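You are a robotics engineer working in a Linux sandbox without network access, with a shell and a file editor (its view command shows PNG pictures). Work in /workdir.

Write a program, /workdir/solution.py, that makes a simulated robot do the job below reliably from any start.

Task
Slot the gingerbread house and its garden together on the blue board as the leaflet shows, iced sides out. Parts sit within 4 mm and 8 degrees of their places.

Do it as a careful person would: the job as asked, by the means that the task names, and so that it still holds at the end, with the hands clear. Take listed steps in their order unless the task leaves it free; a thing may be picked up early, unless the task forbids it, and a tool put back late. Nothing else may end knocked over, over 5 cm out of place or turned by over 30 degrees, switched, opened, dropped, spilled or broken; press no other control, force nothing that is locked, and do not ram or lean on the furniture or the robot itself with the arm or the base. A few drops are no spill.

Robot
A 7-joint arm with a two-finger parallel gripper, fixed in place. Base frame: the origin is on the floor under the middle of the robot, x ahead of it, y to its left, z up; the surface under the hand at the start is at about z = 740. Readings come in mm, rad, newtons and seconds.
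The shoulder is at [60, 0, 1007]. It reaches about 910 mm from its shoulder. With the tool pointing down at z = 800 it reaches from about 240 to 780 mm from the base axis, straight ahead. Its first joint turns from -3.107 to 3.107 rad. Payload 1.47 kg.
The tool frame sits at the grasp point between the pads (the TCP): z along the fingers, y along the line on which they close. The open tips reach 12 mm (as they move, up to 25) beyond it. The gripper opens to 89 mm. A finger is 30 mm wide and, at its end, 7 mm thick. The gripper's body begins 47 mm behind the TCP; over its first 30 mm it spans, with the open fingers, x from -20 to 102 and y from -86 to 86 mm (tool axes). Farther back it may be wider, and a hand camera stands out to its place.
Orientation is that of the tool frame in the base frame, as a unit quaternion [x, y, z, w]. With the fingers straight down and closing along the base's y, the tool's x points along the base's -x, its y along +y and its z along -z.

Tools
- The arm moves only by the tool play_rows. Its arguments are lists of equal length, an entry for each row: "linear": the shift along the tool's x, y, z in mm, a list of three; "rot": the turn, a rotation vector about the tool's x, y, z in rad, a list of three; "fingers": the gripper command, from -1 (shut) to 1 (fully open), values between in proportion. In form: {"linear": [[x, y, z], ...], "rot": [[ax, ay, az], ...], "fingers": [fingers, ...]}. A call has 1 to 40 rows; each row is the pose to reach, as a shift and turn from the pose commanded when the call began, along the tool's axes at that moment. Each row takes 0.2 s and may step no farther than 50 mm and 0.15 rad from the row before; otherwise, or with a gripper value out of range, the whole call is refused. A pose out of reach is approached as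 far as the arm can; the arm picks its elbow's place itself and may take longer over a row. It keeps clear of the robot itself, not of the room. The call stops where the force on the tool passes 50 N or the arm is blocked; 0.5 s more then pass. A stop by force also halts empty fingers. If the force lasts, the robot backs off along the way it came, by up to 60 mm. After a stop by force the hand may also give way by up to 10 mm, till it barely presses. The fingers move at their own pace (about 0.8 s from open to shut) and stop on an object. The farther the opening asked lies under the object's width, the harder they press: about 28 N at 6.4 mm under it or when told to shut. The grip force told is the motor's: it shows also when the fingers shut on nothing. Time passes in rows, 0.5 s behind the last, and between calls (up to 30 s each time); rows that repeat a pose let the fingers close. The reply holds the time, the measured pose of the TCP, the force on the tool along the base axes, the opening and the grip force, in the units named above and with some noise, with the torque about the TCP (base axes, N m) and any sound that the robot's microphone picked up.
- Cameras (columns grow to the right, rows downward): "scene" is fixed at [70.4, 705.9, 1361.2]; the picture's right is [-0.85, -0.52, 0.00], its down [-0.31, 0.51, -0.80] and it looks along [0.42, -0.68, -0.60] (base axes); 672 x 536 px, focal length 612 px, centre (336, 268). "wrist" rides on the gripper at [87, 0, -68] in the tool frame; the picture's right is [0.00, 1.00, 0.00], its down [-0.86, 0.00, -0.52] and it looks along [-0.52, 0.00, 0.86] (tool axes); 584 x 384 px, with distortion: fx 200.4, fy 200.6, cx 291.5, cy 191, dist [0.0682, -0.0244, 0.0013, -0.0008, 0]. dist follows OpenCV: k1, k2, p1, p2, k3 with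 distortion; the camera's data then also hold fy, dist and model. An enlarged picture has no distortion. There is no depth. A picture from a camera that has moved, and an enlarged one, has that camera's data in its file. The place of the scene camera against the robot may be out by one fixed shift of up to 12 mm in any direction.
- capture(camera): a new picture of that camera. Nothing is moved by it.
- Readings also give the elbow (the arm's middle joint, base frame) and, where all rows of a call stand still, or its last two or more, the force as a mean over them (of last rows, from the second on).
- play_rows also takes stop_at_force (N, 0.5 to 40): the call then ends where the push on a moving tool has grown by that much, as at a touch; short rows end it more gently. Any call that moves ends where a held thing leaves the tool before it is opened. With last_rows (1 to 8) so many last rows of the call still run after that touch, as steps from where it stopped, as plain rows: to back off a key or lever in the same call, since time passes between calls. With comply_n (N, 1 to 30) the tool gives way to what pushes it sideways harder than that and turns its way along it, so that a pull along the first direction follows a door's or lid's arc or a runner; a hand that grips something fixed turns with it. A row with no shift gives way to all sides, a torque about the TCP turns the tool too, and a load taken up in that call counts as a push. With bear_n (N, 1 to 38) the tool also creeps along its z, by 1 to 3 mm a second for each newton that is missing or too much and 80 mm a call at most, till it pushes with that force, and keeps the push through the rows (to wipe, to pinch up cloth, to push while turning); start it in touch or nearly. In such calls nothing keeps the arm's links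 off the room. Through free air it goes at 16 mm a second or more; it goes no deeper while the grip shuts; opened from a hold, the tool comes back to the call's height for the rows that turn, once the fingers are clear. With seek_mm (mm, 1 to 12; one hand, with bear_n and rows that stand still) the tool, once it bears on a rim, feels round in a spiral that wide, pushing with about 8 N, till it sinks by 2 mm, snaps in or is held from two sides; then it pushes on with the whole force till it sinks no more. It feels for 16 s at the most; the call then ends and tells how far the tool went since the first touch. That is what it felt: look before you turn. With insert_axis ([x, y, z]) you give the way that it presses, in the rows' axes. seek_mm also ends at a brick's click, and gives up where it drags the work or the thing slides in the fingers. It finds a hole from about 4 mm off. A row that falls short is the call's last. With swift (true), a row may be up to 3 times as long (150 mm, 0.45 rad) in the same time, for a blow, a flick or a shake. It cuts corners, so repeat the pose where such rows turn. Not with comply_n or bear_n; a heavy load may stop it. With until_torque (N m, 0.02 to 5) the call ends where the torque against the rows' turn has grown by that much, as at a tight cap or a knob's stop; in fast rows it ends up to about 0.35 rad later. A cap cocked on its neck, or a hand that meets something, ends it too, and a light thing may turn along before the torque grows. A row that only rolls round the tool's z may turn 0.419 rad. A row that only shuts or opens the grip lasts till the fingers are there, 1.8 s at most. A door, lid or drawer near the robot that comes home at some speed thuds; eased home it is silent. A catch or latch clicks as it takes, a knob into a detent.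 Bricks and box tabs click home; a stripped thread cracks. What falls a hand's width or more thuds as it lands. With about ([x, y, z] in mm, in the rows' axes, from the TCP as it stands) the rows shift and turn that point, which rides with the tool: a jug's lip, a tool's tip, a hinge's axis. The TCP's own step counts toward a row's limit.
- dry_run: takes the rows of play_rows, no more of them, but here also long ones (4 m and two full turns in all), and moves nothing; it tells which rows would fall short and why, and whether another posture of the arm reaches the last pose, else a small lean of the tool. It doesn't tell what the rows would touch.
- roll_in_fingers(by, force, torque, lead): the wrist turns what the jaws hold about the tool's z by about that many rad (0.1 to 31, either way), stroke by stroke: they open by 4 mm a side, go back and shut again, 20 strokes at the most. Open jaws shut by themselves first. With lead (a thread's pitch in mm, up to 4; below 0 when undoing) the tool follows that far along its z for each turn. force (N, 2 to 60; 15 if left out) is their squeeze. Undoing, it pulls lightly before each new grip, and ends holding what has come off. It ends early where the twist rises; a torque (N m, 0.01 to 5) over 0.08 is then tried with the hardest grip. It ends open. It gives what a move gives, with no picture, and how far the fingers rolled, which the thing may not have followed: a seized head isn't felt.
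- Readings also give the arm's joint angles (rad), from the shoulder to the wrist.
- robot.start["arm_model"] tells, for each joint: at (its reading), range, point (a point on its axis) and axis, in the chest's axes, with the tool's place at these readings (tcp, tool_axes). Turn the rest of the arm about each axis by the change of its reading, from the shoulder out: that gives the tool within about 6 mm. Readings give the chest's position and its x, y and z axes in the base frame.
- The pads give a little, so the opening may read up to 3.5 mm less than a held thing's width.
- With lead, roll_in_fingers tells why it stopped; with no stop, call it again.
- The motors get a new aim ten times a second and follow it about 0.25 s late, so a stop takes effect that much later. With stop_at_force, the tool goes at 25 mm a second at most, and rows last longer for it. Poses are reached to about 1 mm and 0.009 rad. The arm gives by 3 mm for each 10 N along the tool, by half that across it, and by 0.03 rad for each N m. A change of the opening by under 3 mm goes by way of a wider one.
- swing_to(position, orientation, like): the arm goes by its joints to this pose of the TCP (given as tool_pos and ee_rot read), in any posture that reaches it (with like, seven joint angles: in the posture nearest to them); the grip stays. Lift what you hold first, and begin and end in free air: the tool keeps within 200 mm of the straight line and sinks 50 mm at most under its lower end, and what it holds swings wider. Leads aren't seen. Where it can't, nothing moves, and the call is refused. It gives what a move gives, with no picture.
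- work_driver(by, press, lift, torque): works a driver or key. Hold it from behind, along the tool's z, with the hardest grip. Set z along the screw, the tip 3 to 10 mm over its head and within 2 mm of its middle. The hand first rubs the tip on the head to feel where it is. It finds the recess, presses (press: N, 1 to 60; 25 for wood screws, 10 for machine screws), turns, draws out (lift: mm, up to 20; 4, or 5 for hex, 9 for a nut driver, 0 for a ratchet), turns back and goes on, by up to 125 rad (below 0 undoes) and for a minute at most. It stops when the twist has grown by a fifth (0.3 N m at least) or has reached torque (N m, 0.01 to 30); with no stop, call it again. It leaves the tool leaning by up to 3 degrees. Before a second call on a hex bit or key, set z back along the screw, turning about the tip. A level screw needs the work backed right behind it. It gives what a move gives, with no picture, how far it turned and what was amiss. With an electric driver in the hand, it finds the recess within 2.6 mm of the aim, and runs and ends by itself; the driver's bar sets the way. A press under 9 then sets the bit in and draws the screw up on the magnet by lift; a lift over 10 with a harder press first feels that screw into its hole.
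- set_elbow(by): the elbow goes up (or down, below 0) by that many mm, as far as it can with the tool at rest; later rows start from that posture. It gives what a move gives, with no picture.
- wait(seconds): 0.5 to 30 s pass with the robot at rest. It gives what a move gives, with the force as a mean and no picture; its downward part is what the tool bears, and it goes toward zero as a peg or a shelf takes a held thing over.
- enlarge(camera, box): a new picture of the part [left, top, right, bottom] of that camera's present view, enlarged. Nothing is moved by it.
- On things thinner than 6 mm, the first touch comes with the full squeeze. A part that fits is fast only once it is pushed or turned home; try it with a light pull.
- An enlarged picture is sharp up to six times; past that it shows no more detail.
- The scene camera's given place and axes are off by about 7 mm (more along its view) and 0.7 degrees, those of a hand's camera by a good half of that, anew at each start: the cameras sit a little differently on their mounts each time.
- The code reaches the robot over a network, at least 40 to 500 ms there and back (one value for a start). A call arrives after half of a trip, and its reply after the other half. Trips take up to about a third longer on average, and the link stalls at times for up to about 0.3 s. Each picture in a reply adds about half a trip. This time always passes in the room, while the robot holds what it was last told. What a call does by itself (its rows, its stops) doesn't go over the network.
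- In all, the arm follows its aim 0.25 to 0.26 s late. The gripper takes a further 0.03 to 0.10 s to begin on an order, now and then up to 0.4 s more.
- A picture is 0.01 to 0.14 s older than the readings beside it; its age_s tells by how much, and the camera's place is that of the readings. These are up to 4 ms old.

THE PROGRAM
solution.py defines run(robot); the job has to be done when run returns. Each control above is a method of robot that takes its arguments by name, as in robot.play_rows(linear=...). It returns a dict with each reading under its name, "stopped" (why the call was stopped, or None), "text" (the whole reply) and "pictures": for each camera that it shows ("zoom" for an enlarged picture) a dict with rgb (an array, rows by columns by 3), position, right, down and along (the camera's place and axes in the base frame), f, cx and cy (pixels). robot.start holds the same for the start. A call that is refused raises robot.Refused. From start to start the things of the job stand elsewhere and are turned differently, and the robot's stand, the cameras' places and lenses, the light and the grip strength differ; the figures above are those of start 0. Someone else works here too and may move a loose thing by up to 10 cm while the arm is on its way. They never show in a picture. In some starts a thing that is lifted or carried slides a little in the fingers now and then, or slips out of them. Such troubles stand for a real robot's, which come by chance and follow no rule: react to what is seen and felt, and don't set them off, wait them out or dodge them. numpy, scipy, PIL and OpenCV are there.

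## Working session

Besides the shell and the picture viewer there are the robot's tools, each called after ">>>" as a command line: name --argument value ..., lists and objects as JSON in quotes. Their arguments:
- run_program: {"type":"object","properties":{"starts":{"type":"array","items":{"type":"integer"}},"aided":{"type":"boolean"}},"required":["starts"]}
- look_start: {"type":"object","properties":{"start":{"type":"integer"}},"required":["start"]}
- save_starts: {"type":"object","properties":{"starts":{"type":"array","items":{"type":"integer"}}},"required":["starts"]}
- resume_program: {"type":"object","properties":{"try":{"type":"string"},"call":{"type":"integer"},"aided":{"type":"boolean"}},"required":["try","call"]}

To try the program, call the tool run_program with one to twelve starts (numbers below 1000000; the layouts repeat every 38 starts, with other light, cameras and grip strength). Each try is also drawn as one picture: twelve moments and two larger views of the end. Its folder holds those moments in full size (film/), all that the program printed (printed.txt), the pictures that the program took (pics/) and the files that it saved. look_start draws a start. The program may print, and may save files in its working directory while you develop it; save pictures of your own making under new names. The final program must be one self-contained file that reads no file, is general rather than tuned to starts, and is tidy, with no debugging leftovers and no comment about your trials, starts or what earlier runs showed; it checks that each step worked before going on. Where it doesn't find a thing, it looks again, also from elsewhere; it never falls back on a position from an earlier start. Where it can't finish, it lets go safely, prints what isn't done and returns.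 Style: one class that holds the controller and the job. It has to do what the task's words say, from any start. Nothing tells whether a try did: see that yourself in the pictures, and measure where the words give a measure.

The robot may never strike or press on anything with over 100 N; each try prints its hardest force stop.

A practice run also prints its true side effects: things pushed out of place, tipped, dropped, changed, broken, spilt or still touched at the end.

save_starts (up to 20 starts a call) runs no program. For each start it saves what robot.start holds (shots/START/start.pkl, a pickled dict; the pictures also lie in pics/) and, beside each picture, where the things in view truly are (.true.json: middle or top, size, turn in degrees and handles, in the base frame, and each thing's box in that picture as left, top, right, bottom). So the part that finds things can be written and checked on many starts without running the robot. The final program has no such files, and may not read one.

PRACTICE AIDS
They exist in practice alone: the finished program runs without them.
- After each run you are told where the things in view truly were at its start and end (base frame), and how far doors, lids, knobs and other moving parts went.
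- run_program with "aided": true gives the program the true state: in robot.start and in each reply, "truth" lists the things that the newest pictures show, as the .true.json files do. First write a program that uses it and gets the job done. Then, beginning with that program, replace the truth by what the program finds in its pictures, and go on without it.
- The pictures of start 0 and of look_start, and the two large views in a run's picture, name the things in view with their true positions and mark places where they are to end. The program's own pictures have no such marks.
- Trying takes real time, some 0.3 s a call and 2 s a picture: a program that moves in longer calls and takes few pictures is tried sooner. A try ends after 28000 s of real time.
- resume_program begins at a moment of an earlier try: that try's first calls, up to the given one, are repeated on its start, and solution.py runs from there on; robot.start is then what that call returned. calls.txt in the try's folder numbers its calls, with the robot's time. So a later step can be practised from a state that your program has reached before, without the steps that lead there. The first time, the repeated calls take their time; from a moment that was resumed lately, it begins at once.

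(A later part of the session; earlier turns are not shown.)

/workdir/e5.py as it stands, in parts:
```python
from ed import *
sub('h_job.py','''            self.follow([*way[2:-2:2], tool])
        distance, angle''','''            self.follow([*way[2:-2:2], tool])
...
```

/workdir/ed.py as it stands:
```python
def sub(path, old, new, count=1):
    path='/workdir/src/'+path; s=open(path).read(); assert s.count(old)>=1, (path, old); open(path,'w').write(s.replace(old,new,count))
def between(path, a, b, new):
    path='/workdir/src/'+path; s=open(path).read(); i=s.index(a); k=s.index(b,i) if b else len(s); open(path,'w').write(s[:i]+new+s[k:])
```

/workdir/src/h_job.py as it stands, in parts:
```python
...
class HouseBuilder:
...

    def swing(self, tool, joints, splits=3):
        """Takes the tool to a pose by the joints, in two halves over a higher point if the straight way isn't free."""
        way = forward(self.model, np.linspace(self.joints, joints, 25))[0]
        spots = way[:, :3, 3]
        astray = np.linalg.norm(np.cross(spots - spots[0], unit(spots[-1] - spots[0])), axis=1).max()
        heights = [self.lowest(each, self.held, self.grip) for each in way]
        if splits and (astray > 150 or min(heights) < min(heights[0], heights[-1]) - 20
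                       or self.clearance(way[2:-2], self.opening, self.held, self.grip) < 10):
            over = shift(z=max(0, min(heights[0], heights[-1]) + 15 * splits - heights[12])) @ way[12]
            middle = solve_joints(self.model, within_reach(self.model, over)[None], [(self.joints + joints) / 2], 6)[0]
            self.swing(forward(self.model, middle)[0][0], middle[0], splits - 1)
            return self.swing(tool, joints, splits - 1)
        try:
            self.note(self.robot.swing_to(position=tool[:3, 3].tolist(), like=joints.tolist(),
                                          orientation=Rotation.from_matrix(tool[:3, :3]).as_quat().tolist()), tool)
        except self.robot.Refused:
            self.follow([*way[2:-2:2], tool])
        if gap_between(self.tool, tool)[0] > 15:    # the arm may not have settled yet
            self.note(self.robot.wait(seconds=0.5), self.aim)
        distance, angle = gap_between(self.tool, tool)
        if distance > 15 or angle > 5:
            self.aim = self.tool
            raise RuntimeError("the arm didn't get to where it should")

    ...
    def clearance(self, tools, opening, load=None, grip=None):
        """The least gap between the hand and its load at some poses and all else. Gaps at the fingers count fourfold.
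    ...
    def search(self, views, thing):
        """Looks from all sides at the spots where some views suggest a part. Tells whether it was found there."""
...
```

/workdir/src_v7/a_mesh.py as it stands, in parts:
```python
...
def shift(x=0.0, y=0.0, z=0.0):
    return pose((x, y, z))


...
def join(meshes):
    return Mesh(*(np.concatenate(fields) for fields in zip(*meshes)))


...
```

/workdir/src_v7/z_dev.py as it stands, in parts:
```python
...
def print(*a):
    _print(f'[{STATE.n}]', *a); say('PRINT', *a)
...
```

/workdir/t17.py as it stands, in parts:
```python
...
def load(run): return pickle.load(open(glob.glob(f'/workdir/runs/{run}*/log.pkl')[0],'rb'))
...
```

```bash
cd /workdir; python - <<'E'
from ed import *
sub('h_job.py','joints, splits=3):','joints, splits=5):')
between('h_job.py','        if splits and (astray > 150','            middle = solve_joints','''        level = min(heights[0], heights[-1])
        if splits and min(heights) < level - 15 or splits > 2 and (
                astray > 150 or self.clearance(way[2:-2], self.opening, self.held, self.grip) < 10):
            over = shift(z=max(0, level + 9 * splits - heights[12])) @ way[12]
''')
E
python t48.py;  (python t5.py $(seq 0 2 37) > g1.txt & python t5.py $(seq 1 2 37) > g2.txt; wait); cat g1.txt g2.txt | grep -c . ; grep -h "NONE\|Error" g1.txt g2.txt; diff <(cat f1.txt f2.txt | sed -E 's/[0-9]+s( |$)/ /g') <(cat g1.txt g2.txt| sed -E 's/[0-9]+s( |$)/ /g') | cut -c1-200
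```

```text
4290 [[   0.      1.      0.    946.42   -1.44    0.8 ]
 [   0.      1.      0.    947.32    0.03    0.85]
 [   0.      1.      0.    979.62    1.08    2.06]
 [   2.77    4.      0.   1070.52    1.37    2.7 ]
 [  11.63    8.      0.   1072.5     1.71    2.82]
 [  14.74    8.      0.   1234.11    2.      2.93]
 [  19.94    8.      0.   1404.51    2.21    2.97]]
[   0 3662   91    9  132  102   20   71  203]
[ 19.9   6.    0.  955.7   1.    2.6] ('034_start87', 289)
[ 14.9   1.    0.  956.2   1.1   2.3] ('034_start86', 144)
[ 14.9   1.    0.  949.9   1.    2.5] ('034_start87', 486)
[ 14.9   1.    0.  950.6   1.    2.4] ('033_start46', 402)
[ 14.8   1.    0.  953.    0.    2.7] ('043_start24', 677)
[ 14.7   1.    0.  985.5   1.7   1.6] ('039_start97', 353)
[ 14.6   1.    0.  952.9   0.    2.7] ('041_start100', 415)
[ 14.5   1.    0.  982.7   1.7   1.4] ('039_start97', 321)
38
1,3c1,3
< 0 [583.  97.] -90 door:4.8(23,23) loll:4.3(39,41)  
< 2 [476. -26.] -15 door:4.7(24,24) loll:4.1(39,40)  
< 4 [540. -50.] -90 door:4.7(23,23) loll:5.4(32,49) loll:4.0(23,57)  
---
> 0 [583.  97.] -90 door:4.9(23,23) loll:4.3(39,41)  
> 2 [476. -26.] -15 door:4.7(24,24) roof:4.6(23,10) loll:4.1(39,40)  
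> 4 [540. -50.] -90 door:5.9(23,23) loll:5.4(32,49) loll:4.0(23,57)  
7,15c7,15
< 12 [542. -14.] -95 door:4.6(23,23) lollSTOP[481. 409.]:0.9(0,0) lollSTOP[479. 406.]:4.0(15,11)  
< 14 [622.  58.] 2 gabl:5.7(13,0) door:5.7(24,24) loll:6.9(31,49)  
< 16 [588.   4.] -87 door:4.4(23,24) lollSTOP[ 467. -187.]:1.7(23,23) lollSTOP[ 467. -187.]:0.7(15,15)  
< 18 [512.   8.] -5 door:4.7(23,23) lollSTOP[419. 341.]:4.3(8,7)  
< 20 [424.  -2.] 29 door:4.4(23,23) roof:5.8(23,30)  
< 22 [466.  90.] -5 door:4.6(23,23) roof:4.4(11,33) lollSTOP[ 377. -308.]:1.3(0,0)  
< 24 [468. -43.] 174 door:4.5(23,23) lollSTOP[374. 340.]:0.0(0,0)  
< 26 [489. -85.] -2 door:4.6(23,24) loll:4.9(48,34)  
< 28 [ 536. -114.] -91 door:4.7(23,23) loll:4.8(48,44)  
---
> 12 [542. -14.] -95 door:5.2(23,23) lollSTOP[481. 409.]:0.9(0,0) lollSTOP[479. 406.]:4.0(15,11)  
> 14 [622.  58.] 2 gabl:5.7(13,0) door:5.9(24,24) loll:6.9(31,49)  
> 16 [588.   4.] -87 door:5.0(23,24) lollSTOP[ 467. -187.]:1.7(23,23) lollSTOP[ 467. -187.]:0.7(15,15)  
> 18 [512.   8.] -5 door:4.7(23,23) lollSTOP[419. 341.]:4.3(8,7) loll:4.3(39,40)  
> 20 [424.  -2.] 29 door:4.6(23,23) roof:5.8(23,30)  
> 22 [466.  90.] -5 door:5.8(23,23) lollSTOP[ 377. -308.]:1.3(0,0)  
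> 24 [468. -43.] 174 door:5.3(23,23) lollSTOP[374. 340.]:0.0(0,0)  
> 26 [489. -85.] -2 door:4.6(23,24) loll:4.9(48,34) loll:4.5(39,41)  
> 28 [ 536. -114.] -91 door:5.0(23,23) loll:4.8(48,44)  
19,21c19,21
< 36 [544.  23.] 167 door:4.4(23,23) lollSTOP[ 441. -140.]:2.2(15,15)  
< 1 [530.   8.] -99 door:4.8(23,23) lollSTOP[ 385. -306.]:0.5(15,15) loll:4.2(39,40)  
< 3 [528. -48.] 17 door:4.4(23,23) roof:5.5(24,30)  
---
> 36 [544.  23.] 167 door:4.4(23,23) roof:4.2(12,33) lollSTOP[ 441. -140.]:2.2(15,15)  
> 1 [530.   8.] -99 door:5.0(23,23) lollSTOP[ 385. -306.]:0.5(15,15) loll:4.2(39,40)  
> 3 [528. -48.] 17 door:4.6(23,23) roof:5.5(24,30)  
24,27c24,27
< 9 [376. -54.] 4 door:4.5(23,23) roof:10.3(34,17) lollSTOP[330. 355.]:1.7(23,23)  
< 11 [441.  -4.] -21 door:4.6(23,24) roof:4.3(23,18) loll:4.2(48,32)  
< 13 [525. -89.] -98 door:5.3(23,23) lollSTOP[403. 340.]:2.7(32,32) loll:4.2(39,40)  
< 15 [500. -58.] -98 door:4.6(23,23) loll:4.8(40,42)  
---
> 9 [376. -54.] 4 door:4.6(23,23) roof:10.3(34,17) lollSTOP[330. 355.]:1.7(23,23)  
> 11 [441.  -4.] -21 door:4.8(23,24) roof:4.3(23,18) loll:4.7(48,32)  
> 13 [525. -89.] -98 door:6.0(31,31) lollSTOP[403. 340.]:2.7(32,32) loll:4.2(39,40)  
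> 15 [500. -58.] -98 door:5.5(23,23) loll:4.8(40,42)  
31c31
< 23 [491.   8.] -83 door:5.1(23,23) lollSTOP[696.  50.]:1.3(15,15)  
---
> 23 [491.   8.] -83 door:6.0(23,23) lollSTOP[696.  50.]:1.3(15,15)  
33,34c33,34
< 27 [559.  67.] 158 door:4.3(24,24)  
< 29 [734.  -5.] -92 gabl:9.6(3,7) door:4.6(23,24) lollSTOP[526.  40.]:5.3(39,39)  
---
> 27 [559.  67.] 158 door:4.3(24,24) loll:4.1(40,41) loll:4.3(39,41)  
> 29 [734.  -5.] -92 gabl:9.6(3,7) door:4.7(23,24) lollSTOP[526.  40.]:5.3(39,39)  
37c37
< 35 [499.  52.] 91 door:4.2(24,24) loll:9.1(40,41) lollSTOP[ 413. -319.]:7.1(0,0)  
---
> 35 [499.  52.] 91 door:4.3(24,24) loll:9.2(32,49) lollSTOP[ 413. -319.]:7.1(0,0)  
```

```bash
cd /workdir; cp src/*.py src_v7/; for f in runs/0[34]*/trace.txt; do awk -v f=${f:5:12} '/plan_move/{k=$0; sub(/.*plan_move /,"",k)} / plan [0-9].*rack w (52|72|40|30|71|24|13|15)\.?[0-9]* .*back -14/{on=1; s=f" "substr($0,2,3)" "k; t=$0; sub(/.*rack /,"",t); sub(/ out.*/,"",t); sub(/open.*at/,"",t); s=s" "t} on&&/follow \{\} /&&on==1{t=$0; sub(/.*err/,"",t); sub(/F.*w/,"w",t); s=s" |"t; on=2} on==2&&/ slide /{t=$0; sub(/.*slide/,"slide",t); print s" | "t; on=0} on&&/PRINT/{t=$0; sub(/.*PRINT Part [0-9]*:/,"",t); print s" | "substr($0,2,3) t; on=0}' $f; done | sed -E 's/ +/ /g' | grep -E "short tree|fence" | cut -c1-190
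```

```text
042_start24/ 332 short tree w 52.0 [ 0. -25. 35.] lean 44 45 | [0.09 0.3 0.14] w 51.8 28.2 | 341 the short tree slipped out of the fingers
042_start24/ 375 short tree w 52.0 [-0. 25. 35.] lean 45 45 | [ 0.49 -0.28 -0.42] w 51.9 27.7 | slide 1.0 truth-fit [-0.6 -0.5 0.2]
042_start24/ 740 fence w 72.0 [ -0. -20. 28.] lean 59 30 | [-0.32 -0. 0.26] w 72.1 27.5 | slide 5.6 truth-fit [-1. 0.1 0. ]
042_start81/ 635 fence w 72.0 [ -0. -20. 28.] lean 59 30 | [ 0.91 -0.45 0.51] w 72.1 28.4 | 645 the fence slipped out of the fingers
042_start81/ 707 fence w 72.0 [ 0. -20. 28.] lean 58 30 | [0.5 0.01 1.23] w 72.3 27.5 | 722 the fence slipped out of the fingers
042_start81/ 756 fence w 71.88200908855832 [ -3. -14. 27.] lean 46 45 | [0.13 1.86 1.51] w 72.0 28.0 | slide 1.9 truth-fit [-0.4 -0.3 -0.1]
043_start19/ 348 short tree w 52.0 [ 0. -25. 35.] lean 45 45 | [ 0.92 -0.79 -0.6 ] w 51.9 28.2 | 356 the short tree slipped out of the fingers
043_start19/ 370 short tree w 52.0 [ 0. -25. 27.] lean 29 60 | [-0.2 -0.78 0.96] w 52.2 28.2 | 378 the short tree slipped out of the fingers
043_start19/ 400 short tree w 52.0 [ 0. -25. 35.] lean 44 45 | [-0.32 -0.51 1.38] w 52.2 27.5 | slide 2.1 truth-fit [0.3 0.1 0.2]
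043_start24/ 362 short tree w 52.0 [ -0. -25. 35.] lean 44 45 | [-0.01 -0.29 -0.07] w 51.9 28.0 | 371 the short tree slipped out of the fingers
043_start24/ 432 short tree w 52.0 [ 0. 25. 35.] lean 45 45 | [-0.05 0.08 0.23] w 51.9 27.5 | slide 0.1 truth-fit [ 0. -0.5 -0.5]
043_start81/ 376 short tree w 52.0 [ 0. 25. 27.] lean 29 60 | [ 0.05 -0.17 0.31] w 52.2 28.2 | slide -0.3 truth-fit [ 1.3 0.3 -1.6]
043_start81/ 710 fence w 72.0 [ 0. 22. 27.] lean 44 45 | [ 1.05 -0.84 -0.63] w 71.6 27.7 | slide 0.6 truth-fit [ 0.9 1. -0.8]
```

```bash
cd /workdir; cat > t49.py <<'E'
import glob,re,sys
for f in sorted(glob.glob('runs/04[23]*/trace.txt')):
    out=[]; cur=None
    for l in open(f):
        m=re.search(r'plan_move (.*)',l)
        if m: kind=m.group(1).strip()
        m=re.search(r'plan [\d.]+ to (.*) w ([\d.]+) open (\d+) back (-?[\d.]+)',l)
        if m: cur=[kind[:2]+('E' if float(m.group(4)) else '')+('t' if '[' in m.group(1) else '')]; out.append(cur); inl=False
        if 'line_up' in l: inl=True
        if 'let_go' in l or 'DROP' in l: cur=None
        m=re.search(r' slide (-?[\d.]+)',l)
        if m and cur and inl and abs(float(m.group(1)))>2.5: cur.append('s%.0f'%float(m.group(1)))
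        if cur and 'PRINT' in l and 'slipped' in l: cur.append('OUT'); cur=None
    print(f[5:16],' '.join(':'.join(c) for c in out))
E
python t49.py; python - <<'E'
import pickle,numpy as np
np.set_printoptions(precision=2,suppress=True,linewidth=200)
for run,a,b in(('043_start19',353,357),('043_start19',375,379),('043_start24',367,372)):
    L=pickle.load(open(f'runs/{run}/log.pkl','rb'))
    for c in L['calls'][a-1:b]:
        r=c['reply']
        if 'tool_pos' in r: print(c['n'],c['name'],r['time'],r['tool_pos'],r['grip_width'],r['gripper_force'],r['stopped'],[(x['centre'],x['tilt']) for x in r.get('truth') or [] if 'short' in x['name']])
E
```

```text
042_start24 wa wa ga ga do ri ro ro sh shEt shE:OUT shE sh ta taE ta lot lo lo fe feEt feEt feE:s6 fe
042_start81 wa wa ga ga do ri ro ro sh sh ta:OUT taE ta lot lo:s4 lo fe feEt feE:OUT feEt feE:OUT feE fe
042_start92 wa wa ga ga do ri ro ro sh sh ta ta lot lo lot lo fe fe
042_start99 wa:s7 wa ga:s-3 ga do ri:s9 ro ro ro sh sh ta taE ta lo lot lo fe fe
043_start19 wa wa ga ga:s26 do ri:s26 ro:s4 ro:s3 sh shEt shE:OUT shE:OUT shE sh ta taE ta lo lo lo fe fe ro
043_start24 wa:OUT wa ga ga do ri ro:s5 ro:s5 sh shEt shEt shEt shE:OUT shEt shE sh ta:OUT ta ta:s4 ta lo lot lo fe fe
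043_start81 wa wa ga ga do ri ro ro:s6 ro:s4 sh shEt:OUT shE sh ta taE ta lot lo lo fe feE fe
354 play_rows 680.2 [395.9, 346.6, 767.2] 64.0 0.0 None [([398.0, 350.0, 743.0], 90)]
355 play_rows 681.6 [395.7, 346.5, 767.1] 51.9 28.2 None [([400.0, 350.0, 744.0], 90)]
356 play_rows 683.9 [393.8, 349.5, 849.5] 0.2 18.3 stopped in row 9: the held thing left the tool; the commanded pose is now the measured one [([399.0, 350.0, 743.0], 90)]
357 play_rows 685.7 [393.9, 349.2, 947.8] 0.2 18.3 None [([399.0, 350.0, 743.0], 90)]
376 play_rows 721.3 [401.2, 350.8, 769.6] 64.0 0.1 None [([399.0, 350.0, 743.0], 90)]
377 play_rows 722.8 [401.0, 350.6, 769.6] 52.2 28.2 None [([399.0, 349.0, 744.0], 90)]
378 play_rows 726.5 [399.9, 351.8, 950.6] 0.0 19.0 stopped in row 11: the held thing left the tool; the commanded pose is now the measured one [([398.0, 350.0, 743.0], 90)]
379 play_rows 728.4 [399.9, 351.7, 950.4] 88.9 0.0 None [([398.0, 350.0, 743.0], 90)]
368 play_rows 746.2 [371.5, 336.4, 768.1] 64.1 0.0 None [([374.0, 339.0, 743.0], 90)]
369 play_rows 747.6 [370.8, 336.1, 768.1] 51.9 28.0 None [([375.0, 340.0, 744.0], 90)]
370 play_rows 750.4 [370.8, 336.4, 949.7] 51.9 27.7 None [([375.0, 340.0, 925.0], 90)]
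371 swing_to 751.8 [376.7, 330.9, 962.6] 0.1 18.2 the held thing left the tool; the commanded pose is now the measured one [([412.0, 367.0, 743.0], 90)]
372 play_rows 753.8 [376.2, 330.8, 960.8] 88.8 0.0 None [([412.0, 367.0, 743.0], 90)]
```

```bash
cd /workdir && ls && wc -l src/*.py && cat build.sh && diff -r src src_v7 && echo same
```

```text
b_all.py
base.py
board_x.pkl
brief.sh
build.sh
bundle.py
cal.pkl
cov_1.pkl
cov_2.pkl
devfit.py
devlib.py
e1.py
e2.py
e3.py
e4.py
e5.py
ed.py
exp_base.py
f1.txt
f2.txt
final_a.py
fitview.py
g1.txt
g2.txt
lolli.pkl
mont.py
pics
plot.py
pv.py
rect.py
runs
search_dev.py
seg.sh
shapes_dev.py
sheet.py
shots
solution.py
src
src_v1
src_v2
src_v3
src_v4
src_v5
src_v6
src_v6b
src_v7
start0
sup.py
swings.pkl
t1.py
t10.py
t11.py
t12.py
t13.py
t14.py
t15.py
t16.py
t17.py
t18.py
t19.py
t2.py
t20.py
t21.py
t22.py
t23.py
t24.py
t25.py
t26.py
t27.py
t28.py
t29.py
t3.py
t30.py
t31.py
t32.py
t33.py
t34.py
t35.py
t36.py
t37.py
t38.py
t39.py
t4.py
t40.py
t41.py
t42.py
t43.py
t44.py
t45.py
t46.py
t47.py
t48.py
t49.py
t5.py
t6.py
t7.py
t8.py
t9.py
v
views.sh
   191 src/a_mesh.py
    83 src/b_kit.py
    79 src/c_kin.py
    72 src/d_hand.py
   260 src/e_vision.py
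   221 src/f_find.py
   277 src/g_steps.py
   838 src/h_job.py
    87 src/z_dev.py
  2108 total
#!/bin/bash
# ./build.sh [dev [SHARE SEED [STEPSET]]]   with STEPSET: SHARE low drops on the board at each of these steps
cd /workdir
cat src/[a-h]_*.py > solution.py
if [ "$1" = dev ]; then SHARE=$2 SEED=$3 STEPSET=$4 python - <<'PY'
import os
extra=open('/workdir/src/trace.txt').read(); E=os.environ
if E['SHARE']: extra+=open('/workdir/src/drop%s.txt'%('2' if E['STEPSET'] else '')).read().replace('SHARE',E['SHARE']).replace('SEED',E['SEED'] or '0').replace('STEPSET',E['STEPSET'])
t=open('/workdir/src/z_dev.py').read().replace("exec(open('/workdir/src/trace.txt').read())", extra)
open('/workdir/solution.py','a').write(t)
PY
fi
python -c "import solution" && wc -l solution.py
same
```

```bash
cd /workdir && ./build.sh && sed -n 1,430p solution.py
```

```text
2021 solution.py
"""Slots a gingerbread house and its garden together on the blue board, in the order of the leaflet.

The parts are modelled as solids and found by fitting their outlines to pictures. Each one is measured, gripped,
measured again in the fingers, pushed home under a force limit and looked at in its place. What slips or has been moved
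is searched for and taken up again, by way of the table or a rack if it has to be turned.
"""
from collections import namedtuple
from contextlib import contextmanager
from functools import lru_cache
from itertools import combinations, product
from types import SimpleNamespace

import cv2
import numpy as np
from scipy.ndimage import binary_erosion, gaussian_filter, gaussian_filter1d, maximum_filter
from scipy.spatial import cKDTree
from scipy.spatial.transform import Rotation


# ---------------------------------------------------------------- poses (4 x 4 matrices, mm)

def pose(position=(0, 0, 0), rotation=None):
    matrix = np.eye(4)
    matrix[:3, 3] = position
    if rotation is not None:
        matrix[:3, :3] = rotation
    return matrix


def shift(x=0.0, y=0.0, z=0.0):
    return pose((x, y, z))


def turn(axis, degrees):
    return pose(rotation=Rotation.from_euler(axis, degrees, degrees=True).as_matrix())


def nudge(six):
    """The pose of a shift (mm) and a rotation vector (rad)."""
    return pose(six[:3], Rotation.from_rotvec(six[3:]).as_matrix())


def as_six(matrix):
    return np.r_[matrix[:3, 3], Rotation.from_matrix(matrix[:3, :3]).as_rotvec()]


def inverse(matrix):
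    return pose(-matrix[:3, :3].T @ matrix[:3, 3], matrix[:3, :3].T)


def apply(matrix, points):
    return np.asarray(points, float) @ matrix[:3, :3].T + matrix[:3, 3]


def unit(vectors):
    return vectors / np.maximum(np.linalg.norm(vectors, axis=-1, keepdims=True), 1e-12)


def bearing_of(vector):
    """The direction of a vector on the level, in degrees from the base's x."""
    return np.degrees(np.arctan2(vector[1], vector[0]))


def slanted(spot, bearing, slope):
    """A direction that leans from the vertical; at the bearing 0 it leans from the robot toward a spot."""
    return apply(turn("z", bearing_of(spot) + bearing), (slope, 0, 1))


def gap_between(a, b):
    """Distance (mm) and angle (degrees) between two poses."""
    six = as_six(inverse(a) @ b)
    return np.linalg.norm(six[:3]), np.degrees(np.linalg.norm(six[3:]))


# ---------------------------------------------------------------- solids

TABLE, BLUE, WHITE, WOOD, BISCUIT, GREEN, RED, BLACK = range(8)

# triangles with their colours; edges with the normals of the two faces that meet there
Mesh = namedtuple("Mesh", "triangles colours edges flanks")


def triangulate(ring):
    """Cuts a flat polygon into triangles by clipping its ears."""
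    normal = np.cross(ring, np.roll(ring, -1, axis=0)).sum(axis=0)
    left, triangles = list(range(len(ring))), []
    while len(left) > 3:
        for k in range(len(left)):
            ear = [left[k - 1], left[k], left[(k + 1) % len(left)]]
            corners, others = ring[ear], ring[[i for i in left if i not in ear]]
            sides = np.roll(corners, -1, axis=0) - corners
            inside = (np.cross(sides[:, None], others - corners[:, None]) @ normal >= 0).all(axis=0)
            if np.cross(sides[0], sides[1]) @ normal > 0 and not inside.any():
                break
        triangles.append(ear)
        del left[k]
    return triangles + [left]


def loft(rings, colour, closed=True):
    """The solid through flat rings of equally many corners, each anticlockwise seen from the next one."""
    rings = np.asarray(rings, float)
    count, size = rings.shape[:2]
    points = rings.reshape(-1, 3)
    faces = [[r * size + i, r * size + (i + 1) % size, (r + 1) * size + (i + 1) % size, (r + 1) * size + i]
             for r in range(count - 1) for i in range(size)]
    if closed:
        faces += [list(range(size))[::-1], list(range((count - 1) * size, count * size))]
    triangles, flanks = [], {}
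    for face in faces:
        ring = points[face]
        normal = unit(np.cross(ring, np.roll(ring, -1, axis=0)).sum(axis=0))
        triangles += [ring[t] for t in (triangulate(ring) if len(face) > 4 else ([0, 1, 2], [0, 2, 3]))]
        for a, b in zip(face, face[1:] + face[:1]):
            flanks.setdefault((min(a, b), max(a, b)), []).append(normal)
    return Mesh(np.array(triangles), np.full(len(triangles), colour), points[np.array(list(flanks))],
                np.array([(normals[0], normals[-1] * (1 if len(normals) > 1 else -1)) for normals in flanks.values()]))


def join(meshes):
    return Mesh(*(np.concatenate(fields) for fields in zip(*meshes)))


def moved(mesh, matrix):
    return Mesh(apply(matrix, mesh.triangles), mesh.colours, apply(matrix, mesh.edges), mesh.flanks @ matrix[:3, :3].T)


def block(x, y, length, width, foot, top, colour, bevel=0.0):
    """An upright box with its middle at x, y and a bevel round its top."""
    def ring(inset, z):
        return [(x + sx * (length / 2 - inset), y + sy * (width / 2 - inset), z)
                for sx, sy in ((-1, -1), (1, -1), (1, 1), (-1, 1))]
    return loft([ring(0, foot), ring(0, top - bevel)] + ([ring(bevel, top)] if bevel else []), colour)


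def slab(length, width, thickness, radius, colour):
    """A box with rounded edges, the middle of its top at the origin."""
    def ring(inset, z):
        cut = 0.59 * (radius - inset) + 0.1
        half = [(length / 2 - inset, cut + inset - width / 2), (length / 2 - inset, width / 2 - inset - cut),
                (length / 2 - inset - cut, width / 2 - inset), (cut + inset - length / 2, width / 2 - inset)]
        return [(side * x, side * y, z) for side in (1, -1) for x, y in half]
    arc = [(radius * (1 - np.sin(t)), radius * (1 - np.cos(t))) for t in np.radians((0, 30, 60, 90))]
    lower = [ring(inset, rise - thickness) for inset, rise in arc]
    return loft(lower + [ring(inset, -drop) for inset, drop in arc[::-1]], colour)


def lathe(profile, colour, x=0.0, y=0.0, sides=16, closed=True):
    """A turned solid from (radius, height) pairs."""
    angles = (np.arange(sides) + 0.5) * 2 * np.pi / sides
    return loft([np.c_[x + r * np.cos(angles), y + r * np.sin(angles), np.full(sides, z)] for r, z in profile],
                colour, closed)


def plate(half_outline, colour, thickness=6.5):
    """An upright plate from the right half of its outline (x, z), given from the foot up. Its iced face looks to -y.

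    The plates are 7 mm thick, but look thinner with their rounded edges.
    """
    outline = list(half_outline) + [(-x, z) for x, z in half_outline[::-1] if x]
    return loft([[(x, y, z) for x, z in outline] for y in (thickness / 2, -thickness / 2)], colour)


def bounds(mesh):
    """The lowest and the highest corner of the box round a mesh."""
    return np.array([mesh.edges.min(axis=(0, 1)), mesh.edges.max(axis=(0, 1))])


def lattice(low, high, spacing):
    """Evenly spaced points that fill a box."""
    return np.stack(np.mgrid[tuple(slice(a, b, spacing) for a, b in zip(low, high))], axis=-1)


def cast(mesh, origin, rays):
    """What rays from one point meet first: distance (in ray lengths), colour and face normal."""
    corners = (mesh.triangles - origin).astype(np.float32)
    normals = np.cross(corners[:, 1] - corners[:, 0], corners[:, 2] - corners[:, 0])
    heights = (normals * corners[:, 0]).sum(axis=1)
    facing = heights < 0
    corners, normals, heights, colours = corners[facing], normals[facing], heights[facing], mesh.colours[facing]
    distance, colour, normal = np.full(len(rays), np.inf), np.full(len(rays), TABLE), np.zeros((len(rays), 3))
    rays = rays.astype(np.float32)
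    within = np.ones((len(rays), len(corners)), bool)
    for k in range(3):
        within &= rays @ np.cross(corners[:, k], corners[:, k - 1]).T >= 0
    ray, face = np.nonzero(within)
    reach = heights[face] / np.minimum((rays[ray] * normals[face]).sum(axis=1), -1e-9)
    order = np.argsort(-reach)
    ray, face = ray[order], face[order]
    distance[ray], colour[ray], normal[ray] = reach[order], colours[face], unit(normals[face])
    return distance, colour, normal


# ---------------------------------------------------------------- the kit

SLOPE = 35.0                      # of the roof, degrees
PEG = np.array([37.6, 77.7])      # foot of a gable's peg (x, z)
BALL_RADIUS, STICK_LENGTH = 11.4, 56.5      # the length is taken from the ball's middle


def gable_outline():
    up, out = (np.array([-np.cos(np.radians(SLOPE)), np.sin(np.radians(SLOPE))]),
               np.array([np.sin(np.radians(SLOPE)), np.cos(np.radians(SLOPE))]))
    peg = [tuple(PEG + a * up + b * out) for a, b in
           ((-4.6, 0), (-4.6, 10), (-2.8, 13.5), (2.8, 13.5), (4.6, 10), (4.6, 0))]
    return [(34, 0), (35.5, 3), (35.5, 35), (44.5, 35), (44.5, 3), (46, 0), (60, 0), (60, 62),
            *peg, (6, 99.8), (4.4, 96.5), (4.4, 86)]


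def board_mesh():
    parts = [slab(260.5, 190.8, 10.3, 4.9, BLUE)]
    rails = [(-30, -33.3, 42, 5)]
    for s in (-1, 1):
        rails += [(-30 + s * 18.4, -27.8, 5, 6), (76, -66 + s * 6.5, 56, 5), (76 + s * 39.3, -66, 5, 12),
                  (86 + s * 33.3, 35, 5, 12)]
        for t in (-1, 1):
            rails += [(-30 + s * 40 + t * 6.5, 22, 5, 54), (-30 + s * 40, 22 + t * 61.3, 12, 5),
                      (86 + s * 16.5, 35 + t * 6.5, 15, 5)]
        parts.append(lathe([(9.2, 0), (7.7, 15.8), (3, 15.8), (3, 0)], WHITE, -30 + s * 36, -68, closed=False))
    return join(parts + [block(x, y, length + 0.8, width + 0.8, 0, 12, WHITE, 1.9) for x, y, length, width in rails])


def rack_mesh(slots, sockets=()):
    rails = [block(x, y + s * 7.2, length, 5, 0, 12, WOOD, 2) for _, x, y, length in slots for s in (-1, 1)]
    return join([block(0, 0, 150, 220, -10, 0, WOOD, 2), *rails,
                 *(lathe([(9, 0), (7, 16)], WOOD, x, y) for x, y in sockets)])


def roof_mesh():
    outline = [(0, -60), (38, -60), (38, 60), (0, 60), (0, 45.3), (5.9, 45.3), (5.9, 34.7), (0, 34.7),
               (0, -34.7), (5.9, -34.7), (5.9, -45.3), (0, -45.3)]
    half = loft([[(x, y, z) for x, y in outline] for z in (0, 7)], BISCUIT)
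    return join([half, moved(half, turn("z", 180)), lathe([(10.5, 7), (10.3, 19.2), (7.6, 24.2), (3, 26)], RED)])


def lollipop_mesh():
    """The ball's middle is the origin and the stick points along -z."""
    borders = (167, 153, 125.6, 108.3, 81, 64, 35, 2)
    bands = [lathe([(BALL_RADIUS * np.sin(t), BALL_RADIUS * np.cos(t)) for t in np.radians(np.linspace(low, high, 3))],
                   RED if k % 2 else WHITE, closed=False) for k, (low, high) in enumerate(zip(borders, borders[1:]))]
    stick = lathe([(1, -STICK_LENGTH), (2.1, 1 - STICK_LENGTH), (2.5, 2.5 - STICK_LENGTH), (2.5, -11)], WHITE, sides=10)
    return join([*bands, stick])


TREE_SIDE = [(30, 0), (30, 14), (21, 30), (26, 30), (15, 52), (20, 52)]

# What stands in the racks: (kind, x, y, length of the rails).
SLOTS = {
    "wall rack": [("wall", 0, -90, 54), ("wall", 0, -33, 54), ("gable", 0, 27.5, 54), ("gable", 0, 88, 54)],
    "garden rack": [("door", -53, -90, 24), ("fence", 30, -90, 52), ("ridge", 0, -33, 52),
                    ("short tree", -40, 27, 44), ("tall tree", 40, 27, 44)],
}

MESHES = {
    "board": board_mesh(),
    "wall rack": rack_mesh(SLOTS["wall rack"]),
    "garden rack": rack_mesh(SLOTS["garden rack"], [(-36, 85), (36, 85)]),
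    "wall": plate([(58, 0), (58, 68), (46, 68), (44.5, 65), (44.5, 34), (35.5, 34), (35.5, 65), (34, 68)], BISCUIT),
    "gable": plate(gable_outline(), BISCUIT),
    "ridge": plate([(34, 0), (35.4, 3.5), (35.4, 6), (44.6, 6), (44.6, 3.5), (46, 0), (54, 0), (54, 36), (12, 36),
                    (12, 60), (15, 60), (15, 68)], BISCUIT),
    "door": plate([(14.9, 0.1), *((14.9 * np.cos(t), 35 + 14.9 * np.sin(t)) for t in np.radians(range(0, 90, 15))),
                   (0, 49.9)], RED),
    "fence": plate([(36, 0), (36, 30), (27, 40), (18, 30), (9, 40), (0, 30)], BISCUIT),
    "short tree": plate([*TREE_SIDE, (15, 60), (6, 60), (4.4, 57), (4.4, 30)], GREEN),
    "tall tree": plate([(4.4, 31), (4.4, 3), (6, 0), *TREE_SIDE, (0, 84)], GREEN),
    "roof": roof_mesh(),
    "lollipop": lollipop_mesh(),
}


def plate_frame(kind):
    """A frame in the middle plane of a flat part, with its y across that plane."""
    return shift(z=3.5) @ turn("x", 90) if kind == "roof" else np.eye(4)


# ---------------------------------------------------------------- the arm's kinematics

def forward(model, joints):
    """For n joint vectors: the tool's poses (n, 4, 4) and each joint's point and axis (n, 7, 3)."""
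    joints = np.atleast_2d(joints)
    rotation, offset = np.tile(np.eye(3), (len(joints), 1, 1)), np.zeros((len(joints), 3))
    points, axes = [], []
    for k in range(7):
        points.append(rotation @ model.points[k] + offset)
        axes.append(rotation @ model.axes[k])
        angle = (joints[:, k] - model.at[k])[:, None, None]
        skew = np.cross(np.eye(3), model.axes[k])
        rotation = rotation @ (np.eye(3) + np.sin(angle) * skew + (1 - np.cos(angle)) * (skew @ skew))
        offset = points[-1] - rotation @ model.points[k]
    tools = np.tile(np.eye(4), (len(joints), 1, 1))
    tools[:, :3, :3], tools[:, :3, 3] = rotation @ model.tool[:3, :3], rotation @ model.tool[:3, 3] + offset
    return tools, np.stack(points, axis=1), np.stack(axes, axis=1)


def solve_joints(model, goals, joints, steps=40):
    """Joint vectors for n tool poses, near the given ones and off the joints' ends, and each one's miss (mm)."""
    joints, lever = np.array(joints, float), 300.0
    low, high = model.range.T
    for step in range(steps + 1):
        tools, points, axes = forward(model, joints)
        twist = Rotation.from_matrix(goals[:, :3, :3] @ tools[:, :3, :3].transpose(0, 2, 1)).as_rotvec()
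        error = np.c_[(goals[:, :3, 3] - tools[:, :3, 3]) / lever, twist]
        if step == steps:
            return joints, np.linalg.norm(error, axis=1) * lever
        jacobian = np.concatenate([np.cross(axes, tools[:, None, :3, 3] - points) / lever, axes], axis=2)
        wish = 0.6 * (np.clip(joints, low + 0.45, high - 0.45) - joints)
        wish[:, [2, 4]] -= 0.08 * joints[:, [2, 4]]
        wish *= step < steps - 6
        rest = error - np.einsum("nk,nki->ni", wish, jacobian)
        gram = jacobian.transpose(0, 2, 1) @ jacobian + 1e-3 * np.eye(6)
        change = wish + (jacobian @ np.linalg.solve(gram, rest[..., None]))[..., 0]
        change /= np.maximum(1, np.abs(change).max(axis=1, keepdims=True) / 0.4)
        joints = np.clip(joints + change, low + 0.03, high - 0.03)


def arm_model(start):
    given, chest = start["arm_model"], pose(start["chest position"], np.array(start["chest axes"]).T)
    tool = pose(given["tcp"], Rotation.from_matrix(np.array(given["tool_axes"]).T).as_matrix())
    return SimpleNamespace(at=np.array(given["at"]), range=np.array(given["range"]), tool=chest @ tool,
                           points=apply(chest, given["point"]), axes=unit(np.array(given["axis"]) @ chest[:3, :3].T))


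def beyond_reach(model, tools):
    """By how many mm the arm is too short for tool poses (below 0: to spare)."""
    hub = tools[..., :3, 3] - 247 * tools[..., :3, 2] - model.points[1]
    along = (hub * tools[..., :3, 2]).sum(axis=-1)
    aside = np.sqrt(np.maximum((hub ** 2).sum(axis=-1) - along ** 2, 0))
    return np.hypot(along, aside - 76) - 649


def within_reach(model, tool, spare=14):
    """The tool pose, drawn toward the robot as far as it takes to reach it."""
    inward = np.r_[unit(model.points[1, :2] - tool[:2, 3]), 0]
    tools = np.tile(tool, (100, 1, 1))
    tools[:, :3, 3] += np.arange(100)[:, None] * 4 * inward
    return tools[(beyond_reach(model, tools) < -spare).argmax()]


def posture(model, tool, near=None):
    """The handiest joint angles for a tool pose, and their cost (infinite if there are none)."""
    bearing = np.arctan2(*(tool[:2, 3] - 150 * tool[:2, 2] - model.points[1, :2])[::-1])
    seeds = [(bearing + swivel, 0.2, -swivel, 1.8, 0, 1.2, roll)
             for swivel, roll in product((0, -0.6, 0.6), (-2.3, 0, 2.3))]
    joints, short = solve_joints(model, np.tile(tool, (len(seeds), 1, 1)), seeds)
    margins = np.minimum(joints - model.range[:, 0], model.range[:, 1] - joints)
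    costs = 0.4 * np.abs(joints[:, [2, 4]]).sum(axis=1) + 5 * np.maximum(0.35 - margins, 0).sum(axis=1)
    costs += 25 * np.maximum(joints[:, 3] - 2.8, 0)     # folded so tightly, the wrist comes near the robot's body
    costs += 10 * np.maximum(-joints[:, 5], 0)          # and so does the forearm, with the wrist bent backward
    if near is not None:
        costs += 0.1 * np.abs(joints - near).sum(axis=1)
    costs[(short > 1.5) | (joints[:, 5] < -0.6)] = np.inf
    return joints[costs.argmin()], costs.min()


# ---------------------------------------------------------------- the hand

DOWN = turn("y", 180)       # the tool with its fingers down and its camera toward the robot
UP = np.array([0.0, 0.0, 1.0])
WIDEST = 89.0


def tip_depth(opening):
    """How far the fingertips reach beyond the TCP."""
    return np.sqrt(55 ** 2 - (opening / 2 - 8.5) ** 2) - 29.6


def hand_boxes(opening):
    """The hand as boxes (lowest and highest corner, tool frame). The first four are the fingers."""
    half, tip = opening / 2, tip_depth(opening)
    wide = 55 + 0.75 * half
    fingers = [((-16, half, tip - 40), (16, half + 7, tip)), ((-9, half, tip - 44), (9, half + 14, tip - 8))]
    links = [((-14, half + 7, -47), (14, half + 14 + (wide - half - 14) * k / 3, tip - 43 + (k - 1) * (1 - tip) / 3))
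             for k in (1, 2, 3)] + [((-14, 0, -75), (14, wide, -47))]
    boxes = [box for low, high in fingers + links
             for box in ((low, high), ((low[0], -high[1], low[2]), (high[0], -low[1], high[2])))]
    return np.array(boxes + [((-26, -51, -80), (26, 51, -47)), ((-38, -51, -160), (38, 51, -80)),
                             ((-58, -17, -122), (-33, 17, -82)), ((-48, -48, -290), (48, 48, -160)),
                             ((72, -28, -101), (110, 28, -62)), ((36, -15, -128), (84, 15, -90))], float)


def hand_mesh(opening, whole=False):
    """The whole hand, or as much of it as its own camera can see."""
    return join([block(*(low + high)[:2] / 2, *(high - low)[:2], low[2], high[2], BLACK)
                 for low, high in hand_boxes(opening)[:None if whole else -5]])


def box_corners(boxes):
    return np.concatenate([np.where(high, boxes[:, 1], boxes[:, 0]) for high in product((False, True), repeat=3)])


HAND_CORNERS = box_corners(hand_boxes(30))


def box_gaps(boxes, points):
    """For each box the least distance to any of some points, along the boxes' axes; 30 mm at the most."""
    points = points[((points > boxes.min(axis=(0, 1)) - 30) & (points < boxes.max(axis=(0, 1)) + 30)).all(axis=1)]
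    return np.maximum(boxes[:, None, 0] - points, points - boxes[:, None, 1]).max(axis=2).min(axis=1, initial=30)


def surface_points(mesh, spacing):
    """Points all over a mesh, closer together along its edges."""
    a, b, c = mesh.triangles.transpose(1, 0, 2)
    areas = np.linalg.norm(np.cross(b - a, c - a), axis=1) / 2
    chance = np.random.default_rng(0)
    faces = chance.choice(len(areas), int(areas.sum() / spacing ** 2), p=areas / areas.sum())
    inner = (mesh.triangles[faces] * chance.dirichlet((1, 1, 1), len(faces))[..., None]).sum(axis=1)
    rims = [np.linspace(p, q, int(2 * np.linalg.norm(q - p) / spacing) + 1, endpoint=False) for p, q in mesh.edges]
    points = np.concatenate([inner, *rims])
    return points[np.unique((2 * points / spacing).round(), axis=0, return_index=True)[1]]


def arm_line(model, joints):
    """The bends of the arm's middle line. It runs round the side of the shoulder, the elbow and the wrist."""
    _, (points,), (axes,) = forward(model, joints)
    asides = ((1, 0), (1, 95), (3, 95), (3, -10), (5, 60), (5, -10), (6, 0))
    return np.array([points[k] - aside * axes[k] for k, aside in asides])


def arm_mesh(model, joints):
    """The arm's links as thick rods."""
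    bends = arm_line(model, joints)
    return join([moved(lathe([(30, -70), (70, -30), (70, length + 30), (30, length + 70)], BLACK, sides=8),
                       pose(a, Rotation.align_vectors([b - a], [UP])[0].as_matrix()))
                 for a, b in zip(bends, bends[1:]) for length in [np.linalg.norm(b - a)]])


# ---------------------------------------------------------------- pictures

# For each colour: log(red / green), log(blue / green) and log(brightness), all taken against the table.
```

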